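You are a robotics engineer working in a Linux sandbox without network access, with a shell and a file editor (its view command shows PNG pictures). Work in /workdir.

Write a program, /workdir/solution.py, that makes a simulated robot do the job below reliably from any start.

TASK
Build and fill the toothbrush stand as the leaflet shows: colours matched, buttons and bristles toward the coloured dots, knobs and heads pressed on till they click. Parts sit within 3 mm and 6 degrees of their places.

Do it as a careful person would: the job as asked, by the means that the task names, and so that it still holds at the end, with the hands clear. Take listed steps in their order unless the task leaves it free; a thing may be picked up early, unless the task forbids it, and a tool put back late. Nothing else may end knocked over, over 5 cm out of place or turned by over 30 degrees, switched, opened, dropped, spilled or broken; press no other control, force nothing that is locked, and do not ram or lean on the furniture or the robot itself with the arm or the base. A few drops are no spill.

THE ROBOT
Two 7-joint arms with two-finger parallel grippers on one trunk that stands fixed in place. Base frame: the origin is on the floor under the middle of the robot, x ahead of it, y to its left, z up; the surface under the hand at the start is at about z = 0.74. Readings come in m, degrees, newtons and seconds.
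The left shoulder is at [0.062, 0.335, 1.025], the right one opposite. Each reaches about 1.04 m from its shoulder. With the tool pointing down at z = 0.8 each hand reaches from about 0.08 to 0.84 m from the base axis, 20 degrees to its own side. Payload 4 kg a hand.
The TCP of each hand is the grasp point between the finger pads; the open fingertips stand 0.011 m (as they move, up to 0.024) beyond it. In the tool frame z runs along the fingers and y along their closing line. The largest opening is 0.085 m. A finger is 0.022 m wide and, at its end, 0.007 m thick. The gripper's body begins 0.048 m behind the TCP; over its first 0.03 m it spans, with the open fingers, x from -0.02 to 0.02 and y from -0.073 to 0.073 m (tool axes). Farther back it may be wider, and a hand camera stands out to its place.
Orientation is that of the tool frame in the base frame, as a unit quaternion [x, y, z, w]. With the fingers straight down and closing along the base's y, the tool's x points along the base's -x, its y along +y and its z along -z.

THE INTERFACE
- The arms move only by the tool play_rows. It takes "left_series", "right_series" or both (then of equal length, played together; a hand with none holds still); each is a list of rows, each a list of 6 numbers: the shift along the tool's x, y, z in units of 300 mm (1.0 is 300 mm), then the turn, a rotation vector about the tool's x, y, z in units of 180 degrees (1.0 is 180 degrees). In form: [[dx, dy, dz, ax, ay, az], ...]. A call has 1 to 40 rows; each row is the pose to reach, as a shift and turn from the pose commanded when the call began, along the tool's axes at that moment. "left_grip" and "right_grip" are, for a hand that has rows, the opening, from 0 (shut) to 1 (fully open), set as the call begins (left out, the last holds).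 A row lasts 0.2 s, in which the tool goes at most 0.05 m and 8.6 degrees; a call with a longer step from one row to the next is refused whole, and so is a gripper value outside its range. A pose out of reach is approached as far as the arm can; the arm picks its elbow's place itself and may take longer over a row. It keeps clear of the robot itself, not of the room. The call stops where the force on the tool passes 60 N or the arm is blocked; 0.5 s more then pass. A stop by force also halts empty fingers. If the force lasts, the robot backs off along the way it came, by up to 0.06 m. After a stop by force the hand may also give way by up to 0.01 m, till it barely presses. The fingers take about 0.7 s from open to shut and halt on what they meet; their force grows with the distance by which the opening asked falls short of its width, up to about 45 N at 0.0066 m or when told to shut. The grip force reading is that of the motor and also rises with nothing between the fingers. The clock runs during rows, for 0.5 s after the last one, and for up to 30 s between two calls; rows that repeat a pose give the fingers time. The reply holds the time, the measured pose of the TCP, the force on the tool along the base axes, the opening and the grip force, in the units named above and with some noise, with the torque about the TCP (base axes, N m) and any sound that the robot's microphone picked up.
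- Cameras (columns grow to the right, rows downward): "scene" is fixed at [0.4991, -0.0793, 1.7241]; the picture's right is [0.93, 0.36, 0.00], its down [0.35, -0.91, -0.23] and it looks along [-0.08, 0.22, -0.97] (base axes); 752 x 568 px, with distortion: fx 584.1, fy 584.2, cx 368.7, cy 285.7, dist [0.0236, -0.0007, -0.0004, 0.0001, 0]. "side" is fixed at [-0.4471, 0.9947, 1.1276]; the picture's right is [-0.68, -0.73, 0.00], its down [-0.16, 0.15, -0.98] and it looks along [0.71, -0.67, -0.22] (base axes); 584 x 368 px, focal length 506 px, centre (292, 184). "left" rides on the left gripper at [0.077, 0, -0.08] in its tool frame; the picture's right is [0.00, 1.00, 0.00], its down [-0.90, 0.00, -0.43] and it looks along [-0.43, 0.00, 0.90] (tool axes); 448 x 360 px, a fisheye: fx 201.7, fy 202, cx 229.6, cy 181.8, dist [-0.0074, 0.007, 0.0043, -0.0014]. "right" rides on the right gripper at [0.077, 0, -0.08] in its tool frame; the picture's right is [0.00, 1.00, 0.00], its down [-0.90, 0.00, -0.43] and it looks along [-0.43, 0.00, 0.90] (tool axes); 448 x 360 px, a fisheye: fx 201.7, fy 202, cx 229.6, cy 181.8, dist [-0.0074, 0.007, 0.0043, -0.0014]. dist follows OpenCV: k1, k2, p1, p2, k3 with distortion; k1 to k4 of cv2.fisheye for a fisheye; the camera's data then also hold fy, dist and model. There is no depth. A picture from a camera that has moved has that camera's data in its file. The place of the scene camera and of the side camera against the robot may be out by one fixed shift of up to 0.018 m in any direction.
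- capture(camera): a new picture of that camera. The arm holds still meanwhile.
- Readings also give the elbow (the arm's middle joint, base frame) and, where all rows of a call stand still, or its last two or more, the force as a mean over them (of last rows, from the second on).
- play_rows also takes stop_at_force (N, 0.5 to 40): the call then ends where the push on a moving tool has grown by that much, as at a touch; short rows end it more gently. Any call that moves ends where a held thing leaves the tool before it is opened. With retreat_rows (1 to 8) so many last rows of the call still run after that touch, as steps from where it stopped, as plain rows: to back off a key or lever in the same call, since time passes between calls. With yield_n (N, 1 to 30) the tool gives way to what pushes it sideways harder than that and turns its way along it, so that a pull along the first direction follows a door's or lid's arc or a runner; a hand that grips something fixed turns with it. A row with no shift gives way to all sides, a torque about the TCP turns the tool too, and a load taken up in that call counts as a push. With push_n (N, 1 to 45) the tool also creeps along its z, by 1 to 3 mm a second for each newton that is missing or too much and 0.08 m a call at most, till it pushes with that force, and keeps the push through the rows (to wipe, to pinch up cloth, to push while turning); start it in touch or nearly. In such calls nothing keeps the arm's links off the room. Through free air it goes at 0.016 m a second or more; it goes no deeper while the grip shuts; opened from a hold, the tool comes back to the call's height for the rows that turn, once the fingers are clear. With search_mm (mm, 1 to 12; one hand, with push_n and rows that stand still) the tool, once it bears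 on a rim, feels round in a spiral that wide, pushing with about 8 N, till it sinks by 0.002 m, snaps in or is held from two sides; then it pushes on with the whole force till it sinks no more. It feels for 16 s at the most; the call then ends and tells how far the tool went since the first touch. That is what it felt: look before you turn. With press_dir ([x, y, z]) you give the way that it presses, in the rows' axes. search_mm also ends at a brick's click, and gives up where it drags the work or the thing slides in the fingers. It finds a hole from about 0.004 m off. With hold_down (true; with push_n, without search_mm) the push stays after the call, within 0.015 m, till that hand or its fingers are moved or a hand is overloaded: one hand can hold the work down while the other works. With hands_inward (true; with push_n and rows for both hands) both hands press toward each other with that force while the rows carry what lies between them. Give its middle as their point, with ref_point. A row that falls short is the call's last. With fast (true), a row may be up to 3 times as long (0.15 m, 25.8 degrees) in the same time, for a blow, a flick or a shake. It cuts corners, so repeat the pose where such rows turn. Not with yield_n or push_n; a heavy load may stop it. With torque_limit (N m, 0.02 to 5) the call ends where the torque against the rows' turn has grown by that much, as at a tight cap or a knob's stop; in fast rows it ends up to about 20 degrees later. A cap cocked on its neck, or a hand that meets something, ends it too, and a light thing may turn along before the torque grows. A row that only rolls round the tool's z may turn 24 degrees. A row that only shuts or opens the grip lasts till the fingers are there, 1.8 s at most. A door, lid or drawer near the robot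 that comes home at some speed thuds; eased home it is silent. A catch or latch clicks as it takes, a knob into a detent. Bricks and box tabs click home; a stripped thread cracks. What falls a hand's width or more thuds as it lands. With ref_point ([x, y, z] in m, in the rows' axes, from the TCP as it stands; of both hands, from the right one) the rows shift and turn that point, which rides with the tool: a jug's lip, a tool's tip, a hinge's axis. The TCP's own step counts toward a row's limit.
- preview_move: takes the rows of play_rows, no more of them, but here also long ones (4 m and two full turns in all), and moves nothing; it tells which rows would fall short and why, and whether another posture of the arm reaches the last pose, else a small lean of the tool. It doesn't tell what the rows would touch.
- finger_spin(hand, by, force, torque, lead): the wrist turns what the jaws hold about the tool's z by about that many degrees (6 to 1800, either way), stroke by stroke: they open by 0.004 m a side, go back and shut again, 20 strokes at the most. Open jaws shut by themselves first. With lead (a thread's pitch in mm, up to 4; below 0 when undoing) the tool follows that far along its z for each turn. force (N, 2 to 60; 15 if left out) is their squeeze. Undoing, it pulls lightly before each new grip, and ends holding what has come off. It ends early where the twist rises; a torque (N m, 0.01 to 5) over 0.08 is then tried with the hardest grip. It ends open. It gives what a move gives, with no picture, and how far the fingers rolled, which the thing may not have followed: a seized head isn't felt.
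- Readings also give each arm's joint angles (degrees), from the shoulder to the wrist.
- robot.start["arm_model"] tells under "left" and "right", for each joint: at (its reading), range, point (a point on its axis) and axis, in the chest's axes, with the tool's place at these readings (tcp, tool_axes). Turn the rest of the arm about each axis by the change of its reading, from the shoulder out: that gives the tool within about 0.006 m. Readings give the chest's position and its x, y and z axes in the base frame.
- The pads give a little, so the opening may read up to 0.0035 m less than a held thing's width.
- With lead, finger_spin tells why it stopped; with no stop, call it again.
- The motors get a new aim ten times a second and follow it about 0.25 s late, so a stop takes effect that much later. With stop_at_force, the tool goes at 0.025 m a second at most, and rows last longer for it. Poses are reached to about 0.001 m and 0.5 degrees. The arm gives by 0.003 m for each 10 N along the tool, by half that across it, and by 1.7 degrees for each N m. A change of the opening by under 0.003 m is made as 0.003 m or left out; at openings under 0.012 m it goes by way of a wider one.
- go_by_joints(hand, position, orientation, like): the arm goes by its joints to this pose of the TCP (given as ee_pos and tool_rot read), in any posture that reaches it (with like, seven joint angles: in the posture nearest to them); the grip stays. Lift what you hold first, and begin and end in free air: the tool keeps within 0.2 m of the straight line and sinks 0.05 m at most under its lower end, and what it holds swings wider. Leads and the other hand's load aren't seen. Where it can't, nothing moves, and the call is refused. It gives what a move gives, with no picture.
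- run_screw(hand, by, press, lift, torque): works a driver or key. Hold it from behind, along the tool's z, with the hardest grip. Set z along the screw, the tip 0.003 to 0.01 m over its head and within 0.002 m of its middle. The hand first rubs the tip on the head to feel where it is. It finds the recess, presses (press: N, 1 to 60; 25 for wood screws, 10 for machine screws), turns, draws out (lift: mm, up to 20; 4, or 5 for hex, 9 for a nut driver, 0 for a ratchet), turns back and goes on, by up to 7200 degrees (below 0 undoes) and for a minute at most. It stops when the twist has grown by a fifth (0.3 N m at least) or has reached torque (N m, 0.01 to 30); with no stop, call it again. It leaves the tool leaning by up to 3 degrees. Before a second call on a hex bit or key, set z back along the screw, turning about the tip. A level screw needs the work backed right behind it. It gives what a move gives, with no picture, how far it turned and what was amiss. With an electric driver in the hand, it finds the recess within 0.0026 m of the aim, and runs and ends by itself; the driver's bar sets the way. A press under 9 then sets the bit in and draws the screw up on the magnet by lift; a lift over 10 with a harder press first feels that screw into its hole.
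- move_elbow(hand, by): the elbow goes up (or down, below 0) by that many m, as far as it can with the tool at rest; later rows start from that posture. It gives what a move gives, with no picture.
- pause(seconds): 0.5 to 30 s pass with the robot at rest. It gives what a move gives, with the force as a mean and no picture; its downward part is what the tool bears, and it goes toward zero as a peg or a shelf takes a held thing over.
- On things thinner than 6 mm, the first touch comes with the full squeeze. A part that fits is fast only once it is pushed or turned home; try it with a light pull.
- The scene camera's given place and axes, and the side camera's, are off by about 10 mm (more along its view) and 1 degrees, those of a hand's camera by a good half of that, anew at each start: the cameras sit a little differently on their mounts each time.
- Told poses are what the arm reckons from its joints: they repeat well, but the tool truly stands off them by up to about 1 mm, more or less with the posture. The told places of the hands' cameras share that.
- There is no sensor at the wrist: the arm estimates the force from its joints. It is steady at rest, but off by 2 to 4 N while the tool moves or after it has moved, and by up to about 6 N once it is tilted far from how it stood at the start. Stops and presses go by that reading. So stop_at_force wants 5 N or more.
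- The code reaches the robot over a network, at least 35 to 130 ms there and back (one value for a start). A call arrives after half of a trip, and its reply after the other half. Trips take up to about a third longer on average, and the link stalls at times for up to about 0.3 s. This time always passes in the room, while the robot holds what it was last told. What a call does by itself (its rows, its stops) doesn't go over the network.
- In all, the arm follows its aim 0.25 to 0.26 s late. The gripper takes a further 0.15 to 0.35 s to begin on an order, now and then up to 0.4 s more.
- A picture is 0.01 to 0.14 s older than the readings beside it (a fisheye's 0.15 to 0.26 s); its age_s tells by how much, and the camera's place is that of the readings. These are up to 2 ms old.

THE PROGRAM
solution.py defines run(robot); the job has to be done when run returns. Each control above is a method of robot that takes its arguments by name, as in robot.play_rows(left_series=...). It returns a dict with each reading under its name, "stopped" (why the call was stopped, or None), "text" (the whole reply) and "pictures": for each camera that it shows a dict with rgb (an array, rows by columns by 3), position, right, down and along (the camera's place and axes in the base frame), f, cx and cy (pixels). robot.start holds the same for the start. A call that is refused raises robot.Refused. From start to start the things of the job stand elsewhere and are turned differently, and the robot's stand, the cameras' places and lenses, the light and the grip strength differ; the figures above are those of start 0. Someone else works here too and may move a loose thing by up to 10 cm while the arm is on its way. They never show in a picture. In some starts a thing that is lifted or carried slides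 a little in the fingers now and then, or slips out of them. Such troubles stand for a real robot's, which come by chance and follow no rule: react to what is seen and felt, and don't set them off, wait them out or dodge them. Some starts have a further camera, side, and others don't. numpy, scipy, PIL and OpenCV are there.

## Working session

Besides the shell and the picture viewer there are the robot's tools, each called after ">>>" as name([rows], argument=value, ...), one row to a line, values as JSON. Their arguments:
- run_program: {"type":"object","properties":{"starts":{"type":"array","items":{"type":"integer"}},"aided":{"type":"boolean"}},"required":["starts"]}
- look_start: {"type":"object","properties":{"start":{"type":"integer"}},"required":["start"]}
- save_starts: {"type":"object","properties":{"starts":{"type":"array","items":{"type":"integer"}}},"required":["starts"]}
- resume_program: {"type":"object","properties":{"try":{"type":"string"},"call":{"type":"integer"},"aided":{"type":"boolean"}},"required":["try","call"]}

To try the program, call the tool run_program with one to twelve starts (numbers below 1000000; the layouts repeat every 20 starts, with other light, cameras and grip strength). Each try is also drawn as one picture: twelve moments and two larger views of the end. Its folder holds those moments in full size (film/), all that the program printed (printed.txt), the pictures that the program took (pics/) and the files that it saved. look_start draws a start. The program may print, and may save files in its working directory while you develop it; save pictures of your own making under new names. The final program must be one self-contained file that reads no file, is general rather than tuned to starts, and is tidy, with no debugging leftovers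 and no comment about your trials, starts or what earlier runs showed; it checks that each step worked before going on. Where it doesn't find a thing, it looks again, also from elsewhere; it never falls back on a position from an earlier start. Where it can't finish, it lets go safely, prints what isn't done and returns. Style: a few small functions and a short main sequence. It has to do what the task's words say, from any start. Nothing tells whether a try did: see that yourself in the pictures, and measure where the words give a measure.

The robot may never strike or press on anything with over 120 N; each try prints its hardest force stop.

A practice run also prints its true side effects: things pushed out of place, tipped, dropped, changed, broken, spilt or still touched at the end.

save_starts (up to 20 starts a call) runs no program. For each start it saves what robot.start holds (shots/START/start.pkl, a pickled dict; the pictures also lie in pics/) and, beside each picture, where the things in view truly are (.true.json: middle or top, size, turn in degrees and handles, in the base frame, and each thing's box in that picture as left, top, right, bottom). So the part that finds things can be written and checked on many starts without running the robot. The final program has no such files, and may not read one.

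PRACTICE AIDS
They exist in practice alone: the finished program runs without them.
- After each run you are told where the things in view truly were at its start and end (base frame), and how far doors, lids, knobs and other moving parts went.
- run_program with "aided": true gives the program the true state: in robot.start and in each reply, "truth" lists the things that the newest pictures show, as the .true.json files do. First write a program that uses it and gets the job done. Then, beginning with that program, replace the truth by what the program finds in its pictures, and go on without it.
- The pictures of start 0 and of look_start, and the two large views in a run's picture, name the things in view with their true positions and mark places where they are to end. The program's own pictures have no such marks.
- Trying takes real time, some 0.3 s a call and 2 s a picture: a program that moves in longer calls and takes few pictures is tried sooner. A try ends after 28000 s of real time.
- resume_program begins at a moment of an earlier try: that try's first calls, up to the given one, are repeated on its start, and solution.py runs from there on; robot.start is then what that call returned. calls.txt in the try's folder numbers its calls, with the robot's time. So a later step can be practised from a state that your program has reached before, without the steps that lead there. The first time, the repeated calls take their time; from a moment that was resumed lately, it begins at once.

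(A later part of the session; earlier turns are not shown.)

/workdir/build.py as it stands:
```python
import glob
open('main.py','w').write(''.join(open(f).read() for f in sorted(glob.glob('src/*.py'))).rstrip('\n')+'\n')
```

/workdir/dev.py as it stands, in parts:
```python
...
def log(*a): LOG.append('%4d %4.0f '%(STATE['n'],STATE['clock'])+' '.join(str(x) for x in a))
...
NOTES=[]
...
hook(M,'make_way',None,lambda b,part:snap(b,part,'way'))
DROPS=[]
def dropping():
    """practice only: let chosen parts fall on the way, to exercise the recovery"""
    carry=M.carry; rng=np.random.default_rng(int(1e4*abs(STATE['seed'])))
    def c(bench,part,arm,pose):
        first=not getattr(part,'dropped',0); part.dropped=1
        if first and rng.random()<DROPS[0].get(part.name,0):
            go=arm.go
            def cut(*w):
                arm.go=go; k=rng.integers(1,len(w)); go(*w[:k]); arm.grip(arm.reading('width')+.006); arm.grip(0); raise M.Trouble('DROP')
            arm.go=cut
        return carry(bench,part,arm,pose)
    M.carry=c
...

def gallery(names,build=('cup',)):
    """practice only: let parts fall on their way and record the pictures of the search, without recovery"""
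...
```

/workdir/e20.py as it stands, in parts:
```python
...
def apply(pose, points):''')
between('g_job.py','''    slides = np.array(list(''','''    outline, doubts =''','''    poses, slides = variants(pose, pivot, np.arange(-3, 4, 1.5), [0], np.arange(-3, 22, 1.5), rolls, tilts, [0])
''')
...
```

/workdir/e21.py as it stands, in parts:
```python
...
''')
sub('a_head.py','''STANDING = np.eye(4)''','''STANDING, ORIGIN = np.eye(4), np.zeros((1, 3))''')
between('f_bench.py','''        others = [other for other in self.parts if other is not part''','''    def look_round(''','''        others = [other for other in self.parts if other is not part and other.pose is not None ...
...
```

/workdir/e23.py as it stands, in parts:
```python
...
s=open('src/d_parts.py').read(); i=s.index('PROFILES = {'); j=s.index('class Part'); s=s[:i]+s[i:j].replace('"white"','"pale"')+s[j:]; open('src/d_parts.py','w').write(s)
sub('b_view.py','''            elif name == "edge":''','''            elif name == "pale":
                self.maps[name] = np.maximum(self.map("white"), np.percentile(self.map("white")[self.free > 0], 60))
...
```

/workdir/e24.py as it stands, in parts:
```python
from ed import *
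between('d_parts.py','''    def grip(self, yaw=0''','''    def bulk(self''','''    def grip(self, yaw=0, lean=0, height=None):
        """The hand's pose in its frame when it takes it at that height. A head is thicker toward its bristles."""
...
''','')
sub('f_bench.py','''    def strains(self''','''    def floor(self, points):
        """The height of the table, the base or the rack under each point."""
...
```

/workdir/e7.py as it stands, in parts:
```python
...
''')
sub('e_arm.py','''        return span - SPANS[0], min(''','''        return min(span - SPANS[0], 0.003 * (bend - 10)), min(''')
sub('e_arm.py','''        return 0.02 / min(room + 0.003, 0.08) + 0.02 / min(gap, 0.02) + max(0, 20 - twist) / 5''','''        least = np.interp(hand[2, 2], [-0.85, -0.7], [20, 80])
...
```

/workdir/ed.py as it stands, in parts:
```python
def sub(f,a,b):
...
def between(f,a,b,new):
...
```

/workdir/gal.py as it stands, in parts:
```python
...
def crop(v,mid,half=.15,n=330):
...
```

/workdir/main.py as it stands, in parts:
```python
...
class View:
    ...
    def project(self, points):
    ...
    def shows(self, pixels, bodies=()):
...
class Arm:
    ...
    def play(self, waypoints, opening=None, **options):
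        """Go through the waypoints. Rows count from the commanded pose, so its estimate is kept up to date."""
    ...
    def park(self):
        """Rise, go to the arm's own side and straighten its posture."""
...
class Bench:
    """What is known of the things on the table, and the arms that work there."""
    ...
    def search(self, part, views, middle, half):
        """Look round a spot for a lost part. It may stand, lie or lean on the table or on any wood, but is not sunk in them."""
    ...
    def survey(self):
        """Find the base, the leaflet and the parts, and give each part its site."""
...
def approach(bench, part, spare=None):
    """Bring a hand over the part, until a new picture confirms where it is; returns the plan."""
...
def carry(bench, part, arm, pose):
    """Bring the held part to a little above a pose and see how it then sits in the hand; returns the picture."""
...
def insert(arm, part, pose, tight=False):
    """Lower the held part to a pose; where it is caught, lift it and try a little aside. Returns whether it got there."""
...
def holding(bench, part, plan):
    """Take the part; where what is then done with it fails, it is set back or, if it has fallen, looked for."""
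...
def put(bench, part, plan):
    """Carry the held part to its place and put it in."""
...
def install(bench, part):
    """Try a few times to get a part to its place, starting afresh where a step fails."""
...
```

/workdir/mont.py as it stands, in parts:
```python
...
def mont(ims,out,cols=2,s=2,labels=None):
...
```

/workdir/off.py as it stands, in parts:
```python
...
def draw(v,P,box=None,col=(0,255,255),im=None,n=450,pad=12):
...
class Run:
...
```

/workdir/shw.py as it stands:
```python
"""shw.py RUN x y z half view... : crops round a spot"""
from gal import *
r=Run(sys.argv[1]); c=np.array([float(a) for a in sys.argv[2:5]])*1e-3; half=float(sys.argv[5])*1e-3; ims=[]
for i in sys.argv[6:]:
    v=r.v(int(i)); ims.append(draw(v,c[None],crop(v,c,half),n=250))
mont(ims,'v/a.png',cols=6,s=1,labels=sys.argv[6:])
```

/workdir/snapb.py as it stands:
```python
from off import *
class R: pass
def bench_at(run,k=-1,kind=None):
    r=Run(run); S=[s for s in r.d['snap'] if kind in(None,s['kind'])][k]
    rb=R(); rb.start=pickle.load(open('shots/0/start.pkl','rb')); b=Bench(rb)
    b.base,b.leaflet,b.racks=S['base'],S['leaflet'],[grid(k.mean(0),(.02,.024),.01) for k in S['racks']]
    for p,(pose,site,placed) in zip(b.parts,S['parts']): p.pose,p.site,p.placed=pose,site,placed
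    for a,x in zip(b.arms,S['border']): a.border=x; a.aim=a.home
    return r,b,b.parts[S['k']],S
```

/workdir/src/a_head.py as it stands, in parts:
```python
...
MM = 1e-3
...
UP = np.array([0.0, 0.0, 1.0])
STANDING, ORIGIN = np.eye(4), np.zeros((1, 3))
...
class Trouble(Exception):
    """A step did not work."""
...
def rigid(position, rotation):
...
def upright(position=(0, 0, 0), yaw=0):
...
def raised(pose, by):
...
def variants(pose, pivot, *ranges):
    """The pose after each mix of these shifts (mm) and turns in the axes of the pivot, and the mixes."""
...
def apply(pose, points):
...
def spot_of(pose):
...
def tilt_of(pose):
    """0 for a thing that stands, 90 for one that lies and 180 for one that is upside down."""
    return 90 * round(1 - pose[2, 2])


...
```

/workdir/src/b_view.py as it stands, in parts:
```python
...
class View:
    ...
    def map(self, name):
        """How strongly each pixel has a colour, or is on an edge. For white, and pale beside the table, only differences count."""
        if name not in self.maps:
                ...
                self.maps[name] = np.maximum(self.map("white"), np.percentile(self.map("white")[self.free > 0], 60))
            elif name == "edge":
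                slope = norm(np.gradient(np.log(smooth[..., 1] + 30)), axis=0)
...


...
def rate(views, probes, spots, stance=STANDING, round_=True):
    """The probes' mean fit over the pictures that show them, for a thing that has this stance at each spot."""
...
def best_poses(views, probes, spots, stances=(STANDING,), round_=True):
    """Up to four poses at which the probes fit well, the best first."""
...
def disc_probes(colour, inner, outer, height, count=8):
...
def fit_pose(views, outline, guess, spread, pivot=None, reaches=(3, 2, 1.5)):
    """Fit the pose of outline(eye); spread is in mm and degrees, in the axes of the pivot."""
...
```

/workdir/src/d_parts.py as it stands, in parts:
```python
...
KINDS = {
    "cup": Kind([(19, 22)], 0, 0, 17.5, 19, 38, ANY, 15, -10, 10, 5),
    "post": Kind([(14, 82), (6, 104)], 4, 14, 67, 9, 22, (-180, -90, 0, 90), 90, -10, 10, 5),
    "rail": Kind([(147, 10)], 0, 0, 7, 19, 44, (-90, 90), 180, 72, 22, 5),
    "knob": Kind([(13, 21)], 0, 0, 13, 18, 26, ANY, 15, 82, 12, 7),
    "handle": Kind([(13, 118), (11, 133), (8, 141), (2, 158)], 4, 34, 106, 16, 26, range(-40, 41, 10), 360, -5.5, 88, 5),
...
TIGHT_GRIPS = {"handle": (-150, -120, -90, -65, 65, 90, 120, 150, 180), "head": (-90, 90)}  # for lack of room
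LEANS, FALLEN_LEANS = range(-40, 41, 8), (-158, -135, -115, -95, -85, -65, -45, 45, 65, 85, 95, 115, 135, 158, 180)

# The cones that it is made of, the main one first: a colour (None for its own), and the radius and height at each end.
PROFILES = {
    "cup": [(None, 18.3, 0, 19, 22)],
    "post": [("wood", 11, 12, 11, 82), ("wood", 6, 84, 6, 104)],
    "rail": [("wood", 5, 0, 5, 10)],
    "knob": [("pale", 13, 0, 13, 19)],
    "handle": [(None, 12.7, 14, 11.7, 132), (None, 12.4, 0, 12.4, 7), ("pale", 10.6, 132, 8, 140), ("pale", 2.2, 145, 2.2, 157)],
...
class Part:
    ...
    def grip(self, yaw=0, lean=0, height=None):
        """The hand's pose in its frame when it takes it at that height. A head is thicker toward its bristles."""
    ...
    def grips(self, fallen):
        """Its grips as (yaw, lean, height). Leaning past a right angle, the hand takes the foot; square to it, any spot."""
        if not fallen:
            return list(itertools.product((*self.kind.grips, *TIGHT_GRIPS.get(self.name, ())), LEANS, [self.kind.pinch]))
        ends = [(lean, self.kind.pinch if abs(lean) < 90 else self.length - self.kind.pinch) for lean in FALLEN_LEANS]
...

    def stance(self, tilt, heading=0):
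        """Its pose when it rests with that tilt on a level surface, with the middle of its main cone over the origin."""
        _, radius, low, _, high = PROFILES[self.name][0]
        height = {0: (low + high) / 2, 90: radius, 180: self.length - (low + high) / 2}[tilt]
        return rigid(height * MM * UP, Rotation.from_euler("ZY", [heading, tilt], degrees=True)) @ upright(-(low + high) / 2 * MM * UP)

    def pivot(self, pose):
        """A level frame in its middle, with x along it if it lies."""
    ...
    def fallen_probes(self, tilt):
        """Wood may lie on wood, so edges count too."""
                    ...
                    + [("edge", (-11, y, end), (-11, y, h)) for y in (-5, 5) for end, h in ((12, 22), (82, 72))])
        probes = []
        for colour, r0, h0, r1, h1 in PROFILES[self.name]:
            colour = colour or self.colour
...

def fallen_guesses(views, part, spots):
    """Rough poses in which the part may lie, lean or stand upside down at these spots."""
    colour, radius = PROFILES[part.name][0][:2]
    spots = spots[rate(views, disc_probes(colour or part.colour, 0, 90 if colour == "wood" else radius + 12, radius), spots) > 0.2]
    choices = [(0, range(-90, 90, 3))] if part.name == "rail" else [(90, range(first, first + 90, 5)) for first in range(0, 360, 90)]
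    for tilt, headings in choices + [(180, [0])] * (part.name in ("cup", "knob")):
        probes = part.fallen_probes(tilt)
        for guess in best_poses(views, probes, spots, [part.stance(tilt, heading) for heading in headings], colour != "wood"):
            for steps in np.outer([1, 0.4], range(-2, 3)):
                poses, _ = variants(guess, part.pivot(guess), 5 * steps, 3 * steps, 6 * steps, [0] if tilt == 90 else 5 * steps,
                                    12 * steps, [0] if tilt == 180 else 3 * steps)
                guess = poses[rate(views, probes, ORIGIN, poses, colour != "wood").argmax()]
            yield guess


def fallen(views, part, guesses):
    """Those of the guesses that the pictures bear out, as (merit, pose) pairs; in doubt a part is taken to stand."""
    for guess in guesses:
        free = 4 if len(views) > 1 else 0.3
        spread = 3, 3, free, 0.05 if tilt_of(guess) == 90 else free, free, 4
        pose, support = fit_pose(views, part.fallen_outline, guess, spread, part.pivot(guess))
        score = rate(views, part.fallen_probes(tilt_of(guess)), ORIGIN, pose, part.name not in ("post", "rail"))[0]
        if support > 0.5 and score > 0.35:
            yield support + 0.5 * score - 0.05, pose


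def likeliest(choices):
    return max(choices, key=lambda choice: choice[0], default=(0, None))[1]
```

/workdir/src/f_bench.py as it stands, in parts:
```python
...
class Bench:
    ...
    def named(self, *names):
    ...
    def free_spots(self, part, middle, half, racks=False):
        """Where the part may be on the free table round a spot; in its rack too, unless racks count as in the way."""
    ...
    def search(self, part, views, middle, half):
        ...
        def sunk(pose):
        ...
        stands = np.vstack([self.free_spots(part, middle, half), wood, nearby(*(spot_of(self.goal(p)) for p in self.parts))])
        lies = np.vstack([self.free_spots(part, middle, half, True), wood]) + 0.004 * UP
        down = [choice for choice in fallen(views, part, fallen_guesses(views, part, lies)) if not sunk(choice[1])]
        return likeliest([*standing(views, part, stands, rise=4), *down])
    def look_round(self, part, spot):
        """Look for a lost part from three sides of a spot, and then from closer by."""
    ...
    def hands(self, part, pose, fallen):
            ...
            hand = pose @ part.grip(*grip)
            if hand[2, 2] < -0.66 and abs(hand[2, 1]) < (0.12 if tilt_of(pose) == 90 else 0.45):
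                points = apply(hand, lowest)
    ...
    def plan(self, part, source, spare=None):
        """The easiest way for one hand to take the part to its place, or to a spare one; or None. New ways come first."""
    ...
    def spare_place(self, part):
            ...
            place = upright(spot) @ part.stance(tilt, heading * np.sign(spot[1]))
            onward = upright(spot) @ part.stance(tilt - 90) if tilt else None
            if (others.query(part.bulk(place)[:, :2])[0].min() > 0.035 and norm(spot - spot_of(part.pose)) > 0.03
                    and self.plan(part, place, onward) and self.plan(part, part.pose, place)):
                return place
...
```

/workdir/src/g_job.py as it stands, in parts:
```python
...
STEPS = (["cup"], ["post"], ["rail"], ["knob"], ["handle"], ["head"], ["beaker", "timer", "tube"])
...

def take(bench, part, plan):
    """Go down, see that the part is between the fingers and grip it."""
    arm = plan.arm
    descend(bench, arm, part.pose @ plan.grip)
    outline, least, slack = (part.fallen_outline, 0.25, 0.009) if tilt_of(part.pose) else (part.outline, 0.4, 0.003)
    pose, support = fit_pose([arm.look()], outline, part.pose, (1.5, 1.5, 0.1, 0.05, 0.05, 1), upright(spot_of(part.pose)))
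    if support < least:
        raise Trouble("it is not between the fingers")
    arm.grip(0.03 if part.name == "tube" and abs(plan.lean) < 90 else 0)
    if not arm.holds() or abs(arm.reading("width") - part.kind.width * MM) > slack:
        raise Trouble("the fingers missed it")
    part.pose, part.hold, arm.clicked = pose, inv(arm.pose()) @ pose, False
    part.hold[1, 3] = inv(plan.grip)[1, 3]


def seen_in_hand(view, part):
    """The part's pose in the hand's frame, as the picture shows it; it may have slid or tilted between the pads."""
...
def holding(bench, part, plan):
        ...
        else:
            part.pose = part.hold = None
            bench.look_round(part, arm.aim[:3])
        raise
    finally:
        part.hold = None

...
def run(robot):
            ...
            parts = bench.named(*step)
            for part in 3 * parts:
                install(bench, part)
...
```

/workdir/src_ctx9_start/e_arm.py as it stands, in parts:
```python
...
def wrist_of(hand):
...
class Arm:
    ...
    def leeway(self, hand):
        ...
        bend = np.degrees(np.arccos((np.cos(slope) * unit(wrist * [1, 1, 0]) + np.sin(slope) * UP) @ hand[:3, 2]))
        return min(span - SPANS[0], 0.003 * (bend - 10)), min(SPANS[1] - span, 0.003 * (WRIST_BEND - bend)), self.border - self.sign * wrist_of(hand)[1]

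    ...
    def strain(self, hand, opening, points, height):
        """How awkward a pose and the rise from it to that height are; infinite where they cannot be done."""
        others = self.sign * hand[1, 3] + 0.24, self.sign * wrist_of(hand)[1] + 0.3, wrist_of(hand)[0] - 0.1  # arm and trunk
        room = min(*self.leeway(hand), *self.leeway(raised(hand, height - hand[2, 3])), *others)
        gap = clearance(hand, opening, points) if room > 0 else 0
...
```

View /workdir/v/b.png

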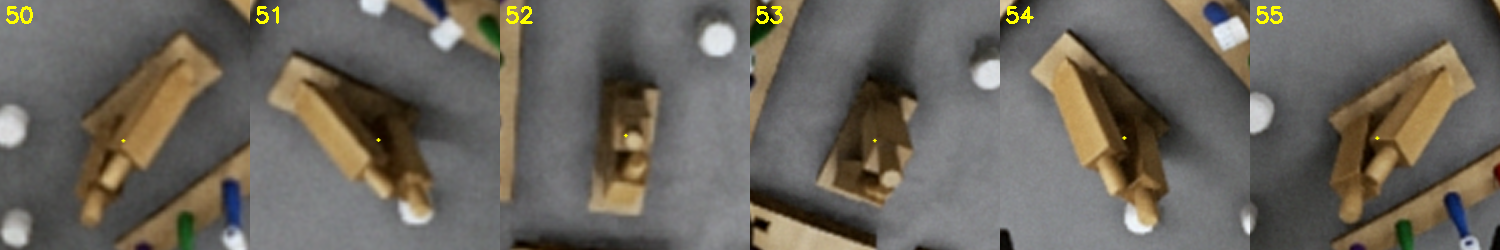

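```bash
cd /workdir && cat > t66.py <<'E'
import glob,re,numpy as np
def pos(l):
    m=re.search(r'\[ *(-?[\d.]+) +(-?[\d.]+) +(-?[\d.]+) *\] F',l); return np.array([float(x) for x in m.groups()]) if m else None
for f in sorted(glob.glob('runs/*/log.txt')):
    L=open(f).read().split('\n'); part=None
    for k,l in enumerate(L):
        if '=====' in l: part=l.split('=====')[1].split('[')[0].strip()
        if 'TROUBLE' in l and 'slipped' in l:
            j=max(i for i in range(k) if pos(L[i]) is not None); g=max(i for i in range(k) if re.search(r"_grip': 0\.(0|353)\}",L[i]))
            s=[x for x in L[k:k+400] if ' search ' in x][:1]
            print(f[5:-8],part,'grip',pos(L[g]).round(),'slip+',(pos(L[j])-pos(L[g])).round(),'calls',int(L[j][:4])-int(L[g][:4]),'t',int(L[j][4:9])-int(L[g][4:9]),re.sub(' +',' ',s[0].split('search')[1])[:60] if s else '')
E
python t66.py; grep -c slipped runs/03[2]*/printed.txt
```

```text
023_start20 knob grip [293. -94. 772.] slip+ [130. 303. 136.] calls 1 t 3 
023_start22 tube grip [ 460. -262.  811.] slip+ [124. 171.  26.] calls 24 t 39 
023_start31 post grip [ 456. -271.  820.] slip+ [ 18.  53. 125.] calls 1 t 2 
023_start33 rail grip [242.   8. 767.] slip+ [127.  26. 129.] calls 1 t 3 
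023_start33 purple head grip [ 453.  130. 1011.] slip+ [   9. -471.  -49.] calls 21 t 30 
025_start20 green handle grip [498. 530. 867.] slip+ [  0.  -0. 131.] calls 1 t 1  green handle [510.2 534.8 770.1][-29.2 -0. -0. ]
027_start34 beaker grip [416. 388. 818.] slip+ [ -1.   0. 123.] calls 1 t 1  beaker None
029_start38 red cup grip [674. 482. 777.] slip+ [-147. -237.  153.] calls 2 t 4  red cup [508.2 161.9 739.3][-0. 0. -0.]
029_start38 blue cup grip [249. 553. 777.] slip+ [ 206. -322.   76.] calls 1 t 4  blue cup [453.7 227.8 766.4][179.8 0.1 179.3]
030_start47 red handle grip [599. 304. 867.] slip+ [  0.  -0. 140.] calls 1 t 2  red handle [627.4 304.4 752.7][ 2.5 90. 0. ]
030_start47 beaker grip [407. 466. 819.] slip+ [  40. -144.  131.] calls 2 t 6  beaker [389. 234.2 766. ][-166.9 90. -0.1]
030_start47 tube grip [ 423. -237.  840.] slip+ [ 11.  56. 129.] calls 1 t 2  tube [ 346. -163.1 750.9][-104.8 90. 179.9]
030_start51 green handle grip [545. 384. 866.] slip+ [  0.   0. 140.] calls 1 t 2  green handle [549.8 378. 743.4][-28.4 0. -0.1]
030_start51 beaker grip [655. 324. 821.] slip+ [-35. -38. 226.] calls 1 t 4  beaker [649.4 254.2 764.7][-119.1 90. 1.9]
031_start57 red cup grip [483. 184. 778.] slip+ [  70. -264.  102.] calls 1 t 3  red cup [550.2 -53.5 780.2][ 176.5 -0. -180. ]
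031_start57 red cup grip [545. -41. 789.] slip+ [-77. 251. 146.] calls 2 t 6  red cup [388.7 182.3 760.7][ 177.3 -0. -180. ]
031_start57 knob grip [ 478. -452.  772.] slip+ [ 68. 253. 142.] calls 1 t 3  knob [ 660.8 -134.2 739.6][-0. -0. -0.]
031_start57 green handle grip [594. 335. 866.] slip+ [  0.   0. 140.] calls 1 t 1  green handle None
031_start57 purple handle grip [593. 270. 866.] slip+ [ -0.   0. 119.] calls 1 t 2  purple handle [599.5 271.4 743.3][-15.7 0. -0. ]
031_start57 purple handle grip [592. 270. 864.] slip+ [ -1.  -9. 127.] calls 1 t 1  purple handle None
031_start57 tube grip [319. 440. 837.] slip+ [  67. -197.  132.] calls 1 t 3  tube None
033_start69 post grip [ 456. -272.  821.] slip+ [ 24.  72. 125.] calls 1 t 3  post [ 502.6 -182. 754.1][-164.2 90. -179.2]
034_start73 blue cup grip [652. 240. 777.] slip+ [-201. -108.   67.] calls 1 t 4  blue cup [459.3 125.4 775.8][ 16.7 90. -172.3]
034_start73 blue cup grip [458. 128. 798.] slip+ [ 0. -1. 93.] calls 1 t 2  blue cup [453.4 127.4 776.9][178.5 -0. 180. ]
035_start81 knob grip [ 288. -317.  771.] slip+ [ 77. 137. 130.] calls 1 t 3  knob [ 368.5 -222.6 740.7][ 0. -0. 0.]
035_start81 red handle grip [465. 132. 777.] slip+ [ -1.   1. 162.] calls 1 t 1  red handle [392.6 141.7 753.5][-5.9 89.3 5. ]
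035_start81 purple handle grip [547. 271. 867.] slip+ [  0.  -3. 124.] calls 1 t 2  purple handle None
035_start81 timer grip [282. 386. 768.] slip+ [ 141. -144.  150.] calls 2 t 5  timer [401.6 163.6 756.5][ -35.1 89.8 -179.9]
runs/032_start60/printed.txt:0
runs/032_start61/printed.txt:1
runs/032_start62/printed.txt:0
runs/032_start63/printed.txt:0
runs/032_start64/printed.txt:0
runs/032_start65/printed.txt:0
runs/032_start66/printed.txt:0
runs/032_start67/printed.txt:1
runs/032_start68/printed.txt:0
runs/032_start69/printed.txt:3
```

```bash
cd /workdir && python shw.py 035_start82 500 -195 780 80 187 188 189 190 191 192
```

```text
(no output)
```

View /workdir/v/a.png

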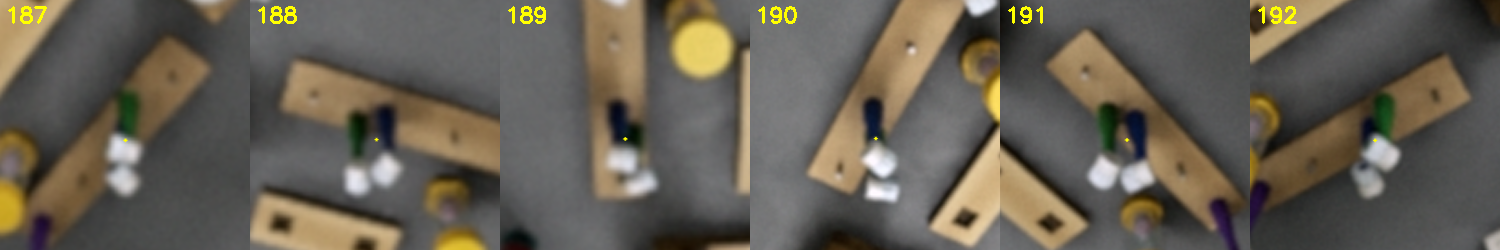

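```bash
cd /workdir && grep -n "search timer" runs/035_start8[01]/log.txt | cut -c1-130 | head -20; python - <<'E'
from gal import *
ims=[]
for run,k in (('035_start80',5),('035_start81',1),('035_start82',0)):
    r=Run(run); S=[s for s in r.d['snap'] if s['kind']=='search' and s['k']==18 and len(s['args'][0])==6]
    s=S[min(k,len(S)-1)] if run!='035_start80' else S[2]; ids,mid,half=s['args']
    for i in ids[3:]: v=r.v(i); ims.append(draw(v,mid[None],crop(v,mid,.06),n=300))
r=Run('035_start83'); 
c=np.array([.642,-.198,.78]); 
for i in range(12,24):
    v=r.v(i)
    if v.shows(v.project(c[None]))[0] and len(ims)<10: ims.append(draw(v,c[None],crop(v,c,.06),n=300))
mont(ims,'v/a.png',cols=5,s=1)
E
```

```text
runs/035_start80/log.txt:2410:1375 2360   search timer [ 207.4 -234.2  756.2][-59.7  88.1 179.5]
runs/035_start80/log.txt:2431:1389 2392   search timer [ 166.2 -167.1  752.6][-56.1  87.1   0.5]
runs/035_start80/log.txt:2463:1409 2430   search timer [ 213.9 -233.1  755.2][ -53.    87.9 -179.8]
runs/035_start80/log.txt:2481:1420 2446   search timer [ 213.9 -233.1  755.6][ -53.    87.8 -180. ]
runs/035_start80/log.txt:2522:1440 2492   search timer [ 215.3 -233.2  755. ][ -51.5   87.  -179.7]
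runs/035_start80/log.txt:2538:1451 2509   search timer [ 165.7 -170.7  751.2][-52.   86.4  -0.7]
runs/035_start80/log.txt:2560:1468 2544   search timer [ 166.1 -171.3  752.4][-51.1  88.   -0.1]
runs/035_start80/log.txt:2576:1479 2559   search timer [ 165.7 -171.4  752.5][-50.7  87.7   0.1]
runs/035_start80/log.txt:2615:1506 2611   search timer [ 327.  -283.4  756.5][ -36.4   88.2 -166.3]
runs/035_start80/log.txt:2630:1517 2627   search timer [ 326.5 -283.6  755.5][-50.8  89.6 179.6]
runs/035_start80/log.txt:2654:1532 2652   search timer [ 326.3 -283.7  755. ][ -50.2   89.1 -179.8]
runs/035_start80/log.txt:2669:1543 2668   search timer [ 275.5 -221.8  754.9][-50.3  89.6   0.3]
runs/035_start80/log.txt:2694:1560 2701   search timer [ 275.1 -221.9  755.2][-51.   89.6  -0.8]
runs/035_start80/log.txt:2709:1571 2716   search timer [ 326.3 -283.2  755.2][-50.6  90.  179.8]
runs/035_start80/log.txt:2741:1591 2760   search timer [ 326.4 -283.1  755. ][ -18.    89.3 -148.2]
runs/035_start80/log.txt:2756:1602 2776   search timer [ 326.5 -283.3  755.6][ -50.1   89.7 -179.9]
runs/035_start81/log.txt:1607:1100 1774   search timer [255.8 348.1 755.5][56.3 89.8  0.7]
runs/035_start81/log.txt:1626:1111 1791   search timer [255.8 348.1 755.1][55.8 89.7  0.4]
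runs/035_start81/log.txt:1912:1209 2035   search timer [401.6 163.6 756.5][ -35.1   89.8 -179.9]
runs/035_start81/log.txt:1929:1220 2052   search timer [336.3 209.6 755.5][-35.   89.3   0.2]
```

View /workdir/v/a.png

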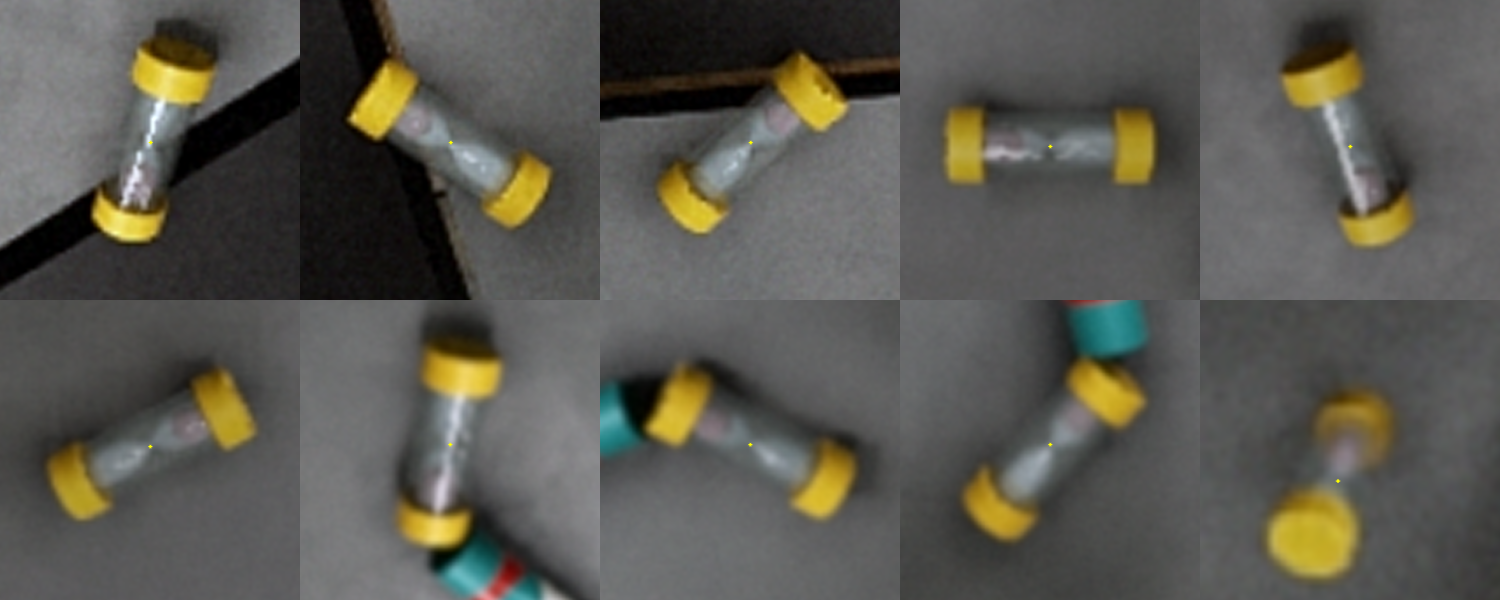

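```bash
cd /workdir && grep -n "=====\|TROUBLE\|heard\|leant\|fit inspect" runs/035_start81/log.txt | awk -F: '$1>2300' | sed 's/  */ /g' | cut -c1-170 | tail -32; python - <<'E'
from off import *
r=Run('035_start81'); last=None
for i,v in enumerate(r.d['views']):
    t=[x for x in (v[5] or []) if 'timer' in x['name']]
    if t and i>250:
        c=np.array(t[0]['centre'])
        if last is None or norm(c-last)>.002: print(i,v[0],c)
        last=c
E
ls runs/035_start81/film
```

```text
2317:1482 2540 r play {'right_grip': 0.469} [ 436.4 -229.2 975.2] F [-1.3 -1.4 0.1] w40.0 g0 q3467 [12. 88. 82. -2.] ['heard: thud']
2319:1483 2541 TROUBLE in put DROP
2377:1508 2585 TROUBLE in approach no hand can take it to its place
2455:1552 2661 TROUBLE in approach no hand can take it to its place
2527:1592 2724 TROUBLE in approach no hand can take it to its place
2544:1603 2743 TROUBLE in take it is not between the fingers
2549:1606 2751 TROUBLE in approach no hand can take it to its place
2566:1617 2768 TROUBLE in take it is not between the fingers
2571:1620 2778 ===== beaker [ 564.4 -138.5 765.1][-86.9 88.4 -4.1]
2572:1620 2778 TROUBLE in approach no hand can take it to its place
2590:1626 2790 TROUBLE in approach no hand can take it to its place
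2595:1629 2796 TROUBLE in approach no hand can take it to its place
2677:1651 2841 TROUBLE in approach no hand can take it to its place
2762:1695 2930 TROUBLE in approach no hand can take it to its place
2778:1707 2956 l play {'stop_at_force': 7} [ 293.5 -168.5 773.4] F [ 0.1 -1.7 -0.5] w73.1 g0 q3467 [ 28. 126. -29. -31.] ['the left forearm leant on something, up to 14 N
2846:1764 3059 fit inspect beaker.outline [351] sup 0.95 d [ 0.2 -0.4 0. ] [-0. 0. 0.] -> [436.8 35.8 748.2] 165.1
2847:1764 3059 ===== tube [400.3 248.6 756.2][ 50.5 86.8 -178.9]
2848:1764 3059 TROUBLE in approach no hand can take it to its place
2948:1832 3195 fit inspect tube.outline [364] sup 0.89 d [0.5 0.1 0. ] [ 0. 0. -0.1] -> [437.3 -49.3 748.3] 0.2
251 right [ 0.3  -0.25  0.76]
253 right [0.3  0.17 0.81]
254 left [0.3  0.17 0.76]
282 left [0.32 0.44 0.83]
283 left [0.32 0.44 0.78]
291 left [ 0.44 -0.13  0.84]
292 left [ 0.44 -0.13  0.79]
295 right [ 0.44 -0.12  0.79]
00_0s.png
01_86s.png
02_161s.png
03_314s.png
04_479s.png
05_814s.png
06_1019s.png
07_1397s.png
08_1723s.png
09_2354s.png
10_2751s.png
11_3195s.png
```

```bash
cd /workdir && python - <<'E'
from ed import *
sub('a_head.py','''    """0 for a thing that stands, 90 for one that lies and 180 for one that is upside down."""
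    return 90 * round(1 - pose[2, 2])
''','''    """0 for a thing that stands, 90 for one that leans or lies and 180 for one that is upside down."""
    return 0 if pose[2, 2] > 0.97 else 90 if pose[2, 2] > -0.5 else 180


def lies(pose):
    return abs(pose[2, 2]) < 0.5
''')
sub('b_view.py','''            elif name == "edge":''','''            elif name == "pink":
                self.maps[name] = 5 * np.log(np.minimum(smooth[..., 0], 1.1 * smooth[..., 2]) / smooth[..., 1])
            elif name == "edge":''')
sub('b_view.py','For white, and pale beside the table, only differences count.','For white, pale and pink only differences count.')
sub('d_parts.py','''LEANS, FALLEN_LEANS = range(-40, 41, 8), (-158, -135, -115, -95, -85, -65, -45, 45, 65, 85, 95, 115, 135, 158, 180)''',
'''LEANS = range(-40, 41, 8)
FALLEN_LEANS = [side * lean for lean in (20, 45, 50, 65, 85, 95, 115, 135, 158) for side in (-1, 1)] + [180]''')
sub('d_parts.py','''        if not fallen:
            return list(''','''        if not fallen or self.name == "rail":
            return list(''')
between('d_parts.py','    def stance(','    def pivot(','''    def stance(self, tilt, heading=0):
        """Its pose when it rests with that tilt on a level surface, with the middle of its main cone over the origin."""
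        _, radius, low, _, high = PROFILES[self.name][0]
        pose = rigid([0, 0, 0], Rotation.from_euler("ZY", [heading, tilt], degrees=True)) @ upright(-(low + high) / 2 * MM * UP)
        return raised(pose, -apply(pose, np.array([(radius, 0, 0), (radius, 0, self.length)]) * MM)[:, 2].min())

''')
sub('d_parts.py','''        probes = []
        for colour, r0''','''        probes = [("pink", (0, y, 19), (0, y, 61)) for y in (-3, 0, 3)] * (self.name == "timer")  # its sand
        for colour, r0''')
between('d_parts.py','def fallen_guesses(','def likeliest(','''def fallen_guesses(views, part, spots):
    """Rough poses in which the part may lie, lean or stand upside down at these spots."""
    colour, radius, low, _, high = PROFILES[part.name][0]
    choices = [(90, range(first, first + 90, 5)) for first in range(0, 360, 90)]
    choices += [(180, [0])] if part.length < 30 else [(25, range(0, 360, 20)), (50, range(0, 360, 12))]
    for tilt, headings in [(0, range(-90, 90, 3))] if part.name == "rail" else choices:
        height = apply(part.stance(tilt), (low + high) / 2 * MM * UP)[2] / MM
        blob = disc_probes(colour or part.colour, 0, 90 if colour == "wood" else radius + 12, height)
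        probes, stances = part.fallen_probes(tilt), [part.stance(tilt, heading) for heading in headings]
        for guess in best_poses(views, probes, spots[rate(views, blob, spots) > 0.2], stances, colour != "wood"):
            for steps in np.outer([1, 0.4], range(-2, 3)):
                poses, _ = variants(guess, part.pivot(guess), 5 * steps, 3 * steps, 6 * steps, [0] if tilt == 90 else 5 * steps,
                                    12 * steps, 3 * steps if tilt in (0, 90) else [0])
                guess = poses[rate(views, probes, ORIGIN, poses, colour != "wood").argmax()]
            yield guess


def fallen(views, part, guesses):
    """Those of the guesses that the pictures bear out, as (merit, pose) pairs; in doubt a part is taken to stand."""
    for guess in guesses:
        free = 4 if len(views) > 1 else 0.3
        pose, support = fit_pose(views, part.fallen_outline, guess, (3, 3, free, 0.05 if lies(guess) else free, free, 4), part.pivot(guess))
        score = rate(views, part.fallen_probes(tilt_of(guess)), ORIGIN, pose, part.name not in ("post", "rail"))[0]
        if support > 0.5 and score > 0.35:
            yield support + 0.5 * score - 0.05, pose


''')
sub('e_arm.py','''        return min(span - SPANS[0], 0.003 * (bend - 10)), min(SPANS[1] - span, 0.003 * (WRIST_BEND - bend)), self.border - self.sign * wrist_of(hand)[1]''',
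'''        return (min(span - SPANS[0], norm(wrist[:2]) - 0.15, 0.003 * (bend - 10)),
                min(SPANS[1] - span, 0.003 * (WRIST_BEND - bend)), self.border - self.sign * wrist_of(hand)[1])''')
sub('e_arm.py','''        others = self.sign * hand[1, 3] + 0.24, self.sign * wrist_of(hand)[1] + 0.3, wrist_of(hand)[0] - 0.1  # arm and trunk
''','''        x, y, _ = wrist_of(hand)
        others = self.sign * hand[1, 3] + 0.24, self.sign * y + 0.3, x - 0.1, np.hypot(x, y) - 0.22  # other arm and trunk
''')
sub('f_bench.py','if hand[2, 2] < -0.66 and abs(hand[2, 1]) < (0.12 if tilt_of(pose) == 90 else 0.45):','if hand[2, 2] < -0.63 and abs(hand[2, 1]) < (0.135 if lies(pose) else 0.45):')
sub('f_bench.py','and self.plan(part, place, onward) and self.plan(part, part.pose, place)):','and (tilt_of(part.pose) == 180 or self.plan(part, place, onward)) and self.plan(part, part.pose, place)):')
sub('f_bench.py','''onward = upright(spot) @ part.stance(tilt - 90) if tilt else None''','''onward = upright(spot) if tilt else None''')
sub('f_bench.py','''        lies = np.vstack([self.free_spots(part, middle, half, True), wood]) + 0.004 * UP
        down = [choice for choice in fallen(views, part, fallen_guesses(views, part, lies)) if not sunk(choice[1])]''','''        rests = np.vstack([self.free_spots(part, middle, half, True), wood]) + 0.004 * UP
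        down = [choice for choice in fallen(views, part, fallen_guesses(views, part, rests)) if not sunk(choice[1])]''')
between('g_job.py','def take(','def seen_in_hand(','''def take(bench, part, plan):
    """Go down, see that a standing part is between the fingers, and grip."""
    arm, pose, fallen = plan.arm, part.pose, tilt_of(part.pose)
    descend(bench, arm, pose @ plan.grip)
    if not fallen:
        pose, support = fit_pose([arm.look()], part.outline, pose, (1.5, 1.5, 0.1, 0.05, 0.05, 1), upright(spot_of(pose)))
        if support < 0.4:
            raise Trouble("it is not between the fingers")
    arm.grip(0.03 if part.name == "tube" and abs(plan.lean) < 90 else 0)
    if not arm.holds() or abs(arm.reading("width") - part.kind.width * MM) > (0.009 if fallen else 0.003):
        raise Trouble("the fingers missed it")
    part.pose, part.hold, arm.clicked = pose, inv(arm.pose()) @ pose, False
    part.hold[1, 3] = inv(plan.grip)[1, 3]


''')
sub('g_job.py','''            part.pose = part.hold = None
            bench.look_round(part, arm.aim[:3])
''','''            part.pose = part.hold = None
            bench.look_round(part, arm.aim[:3])
            for other in bench.named(*next(step for step in STEPS if part.name in step)):
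                other.placed &= other.name in ("knob", "head")  # it may have hit those that are not pressed on
''')
sub('g_job.py','for part in 3 * parts:','for part in 4 * parts:')
E
python -c "
from off import *
for n in KINDS: p=Part(n); print(n,[(apply(p.stance(t),np.array([0,0,(PROFILES[n][0][2]+PROFILES[n][0][4])/2])*MM)*1e3).round(1) for t in (0,25,90,180)])"; cat ev.py
```

```text
cup [array([ 0.,  0., 11.]), array([ 0. ,  0. , 17.7]), array([ 0. ,  0. , 18.3]), array([ 0.,  0., 11.])]
post [array([ 0.,  0., 47.]), array([ 0. ,  0. , 47.2]), array([ 0.,  0., 11.]), array([ 0.,  0., 57.])]
rail [array([0., 0., 5.]), array([0. , 0. , 6.6]), array([0., 0., 5.]), array([0., 0., 5.])]
knob [array([0. , 0. , 9.5]), array([ 0. ,  0. , 14.1]), array([ 0.,  0., 13.]), array([ 0. ,  0. , 11.5])]
handle [array([ 0.,  0., 73.]), array([ 0. ,  0. , 71.5]), array([ 0. ,  0. , 12.7]), array([ 0.,  0., 85.])]
head [array([ 0.,  0., 25.]), array([ 0. ,  0. , 25.6]), array([0., 0., 7.]), array([ 0.,  0., 50.])]
beaker [array([ 0.,  0., 36.]), array([ 0. ,  0. , 43.2]), array([ 0. ,  0. , 24.9]), array([ 0.,  0., 36.])]
timer [array([0., 0., 6.]), array([ 0. ,  0. , 11.7]), array([ 0. ,  0. , 14.8]), array([ 0.,  0., 74.])]
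tube [array([0. , 0. , 9.5]), array([ 0. ,  0. , 14.4]), array([ 0. ,  0. , 13.6]), array([  0. ,   0. , 100.5])]
"""score the look_round searches of aided runs: ev.py [-o] [kinds] -> cases.pkl"""
from snapb import *
import sys,glob,os
from multiprocessing import Pool
NAMES={'post':'square post','rail':'brush rail','knob':'post knob','cup':'drip cup','handle':'toothbrush handle','head':'head','beaker':'rinsing beaker','timer':'sand timer','tube':'toothpaste'}
def cases(pat='runs/03[4-9]_start*'):
    out=[]
    for d in sorted(glob.glob(pat)):
        if not os.path.exists(d+'/dev.pkl'): continue
        r=Run(d[5:]); S=[s for s in r.d['snap'] if s['kind']=='search']
        if r.d['views'][-1][5] is None: continue
        out+=[(d[5:],k,r.d['parts'][s['k']][0]) for k,s in enumerate(S) if len(s['args'][0])==3]
    return out
def truths(r,S,part):
    T={}
    for i in S['args'][0]:
        for t in r.v(i).truth or []:
            if NAMES[part.name] in t['name'] and (part.colour or '') in t['name']: T[tuple(np.round(t['centre'],2))]=np.array(t['centre'])
    return list(T.values())
def middle(part,pose): return apply(pose,part.length/2*MM*UP)
def one(c):
    run,k,name=c; r,b,part,S=bench_at(run,k,'search'); ids,mid,half=S['args']; t=time.time()
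    T=truths(r,S,part); others=[middle(p,p.pose) for p in b.named(name) if p is not part and p.pose is not None]
    T=[x for x in T if all(norm(x-o)>.012 for o in others)]
    pose=b.search(part,[r.v(i) for i in ids],mid,HALF or half)
    return dict(run=run,k=k,name=name,pose=pose,T=T,mid=mid,t=time.time()-t,m=None if pose is None else middle(part,pose))
HALF=float(os.environ.get('HALF',0))
def show(R):
    ok=bad=miss=out=0
    for n,x in enumerate(R):
        T=sorted(x['T'],key=lambda t:norm(t-(x['m'] if x['m'] is not None else x['mid'])[:3]) if x['m'] is not None else norm(t[:2]-x['mid'][:2]))
        far=not T or abs(T[0][:2]-x['mid'][:2]).max()>(HALF or .13)+.01
        e=None if x['m'] is None or not T else norm(T[0]-x['m'])*1e3
        tag='ok' if e is not None and e<7 else 'BAD' if x['m'] is not None else 'out' if far else 'MISS'
        ok+=tag=='ok';bad+=tag=='BAD';miss+=tag=='MISS';out+=tag=='out'; x['tag']=tag
        if tag not in('ok','out') or '-v' in sys.argv: print(n,x['run'][-2:],x['k'],x['name'],tag,'true',T and (T[0]*1e3).round().astype(int),'found',None if x['m'] is None else ((x['m']*1e3).round().astype(int),int(np.degrees(np.arccos(np.clip(x['pose'][2,2],-1,1))))),'far'*bool(far),'%.0fs'%x['t'])
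    print('ok',ok,'bad',bad,'miss',miss,'out',out,'mean t %.1f'%np.mean([x['t'] for x in R]))
if __name__=='__main__':
    cv2.setNumThreads(1)
    kinds=[a for a in sys.argv[1:] if a in KINDS]
    C=[c for c in cases() if not kinds or c[2] in kinds]
    with Pool(2) as p: R=p.map(one,C,1)
    show(R); pickle.dump(R,open('cases.pkl','wb'))
```

```bash
cd /workdir && python - <<'E'
s=open('dev.py').read()
s=s.replace('''DROPS=[]
''','''DROPS=[]
def slipping(arm,rng):
    go=arm.go
    def cut(*w):
        arm.__dict__.pop('go'); P=np.array([arm.aim,*w]); d=np.r_[0,np.cumsum(M.norm(np.diff(P[:,:3],axis=0),axis=1)+1e-6)]
        s=rng.uniform(.045,.1) if rng.random()<.7 else rng.uniform(.1,max(.11,min(.5,d[-1]-.02)))
        at=lambda s:np.array([np.interp(s,d,c) for c in P.T]); e=np.r_[rng.normal(0,.003,2),0,0,rng.normal(0,3),0]
        go(*P[1:][d[1:]<s-.01],at(s)+e); arm.play([at(s+.02)+e],arm.reading('width')+.016); arm.play([at(s+.08)+[0,0,.03,0,0,0]]); arm.grip(0); raise M.Trouble('DROP')
    arm.go=cut
''')
a=s.index("            go=arm.go\n            def cut(*w):\n                arm.go=go; k=rng.integers(1,len(w))"); b=s.index("        return carry(bench,part,arm,pose)")
s=s[:a]+"            slipping(arm,rng)\n"+s[b:]
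a=s.index("def gallery(")
s=s[:a]+'''def gallery(names,build=()):
    """practice only: let parts fall on their way and record the pictures of the search, without recovery"""
    def run(robot):
        b=M.Bench(robot); b.survey(); left=dict(names)
        for part in b.parts:
            if part.name in build: M.install(b,part)
            rng=np.random.default_rng(STATE['n']+int(1e4*abs(STATE['seed'])))
            if left.get(part.name,0)<=0: continue
            left[part.name]-=1; STATE['part']=str(part); log('===== DROP',part)
            try:
                plan=M.approach(b,part); arm=plan.arm
                with M.holding(b,part,plan):
                    slipping(arm,rng); M.put(b,part,plan)
            except M.Trouble as e:
                log('PRINT',e); b.active.__dict__.pop('go',None); NOTES[:]=[n for n in NOTES if 'DROP' not in n]
                if M.norm(b.active.reading('joint angles')[2])>45: b.active.park()
    M.run=run
'''
open('dev.py','w').write(s)
E
cat > solution.py <<'E'
import sys; sys.path.insert(0,'/workdir')
import dev
dev.gallery(dict(post=1,handle=3,head=3,beaker=1,timer=1,tube=1))
run=dev.run
E
python build.py; (OMP_NUM_THREADS=1 python syn.py 0 0 1 2 3 4 5 6 7 8 9 & OMP_NUM_THREADS=1 python syn.py 0 10 11 12 13 14 15 16 17 18 19; wait) | grep NOPLAN | cut -c1-150
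```

```text
13 base [418.01  49.49] False, blue cup NOPLAN, pcup l225>270/-16, ttim r-255>-15/-16, ttub r-273>0/-16
15 base [518.01 -50.51] gcup l135>90/24, ghan l317>-20/-24, phan l11>20/-24, ttim r-75>-15/-16, True, tube NOPLAN
```

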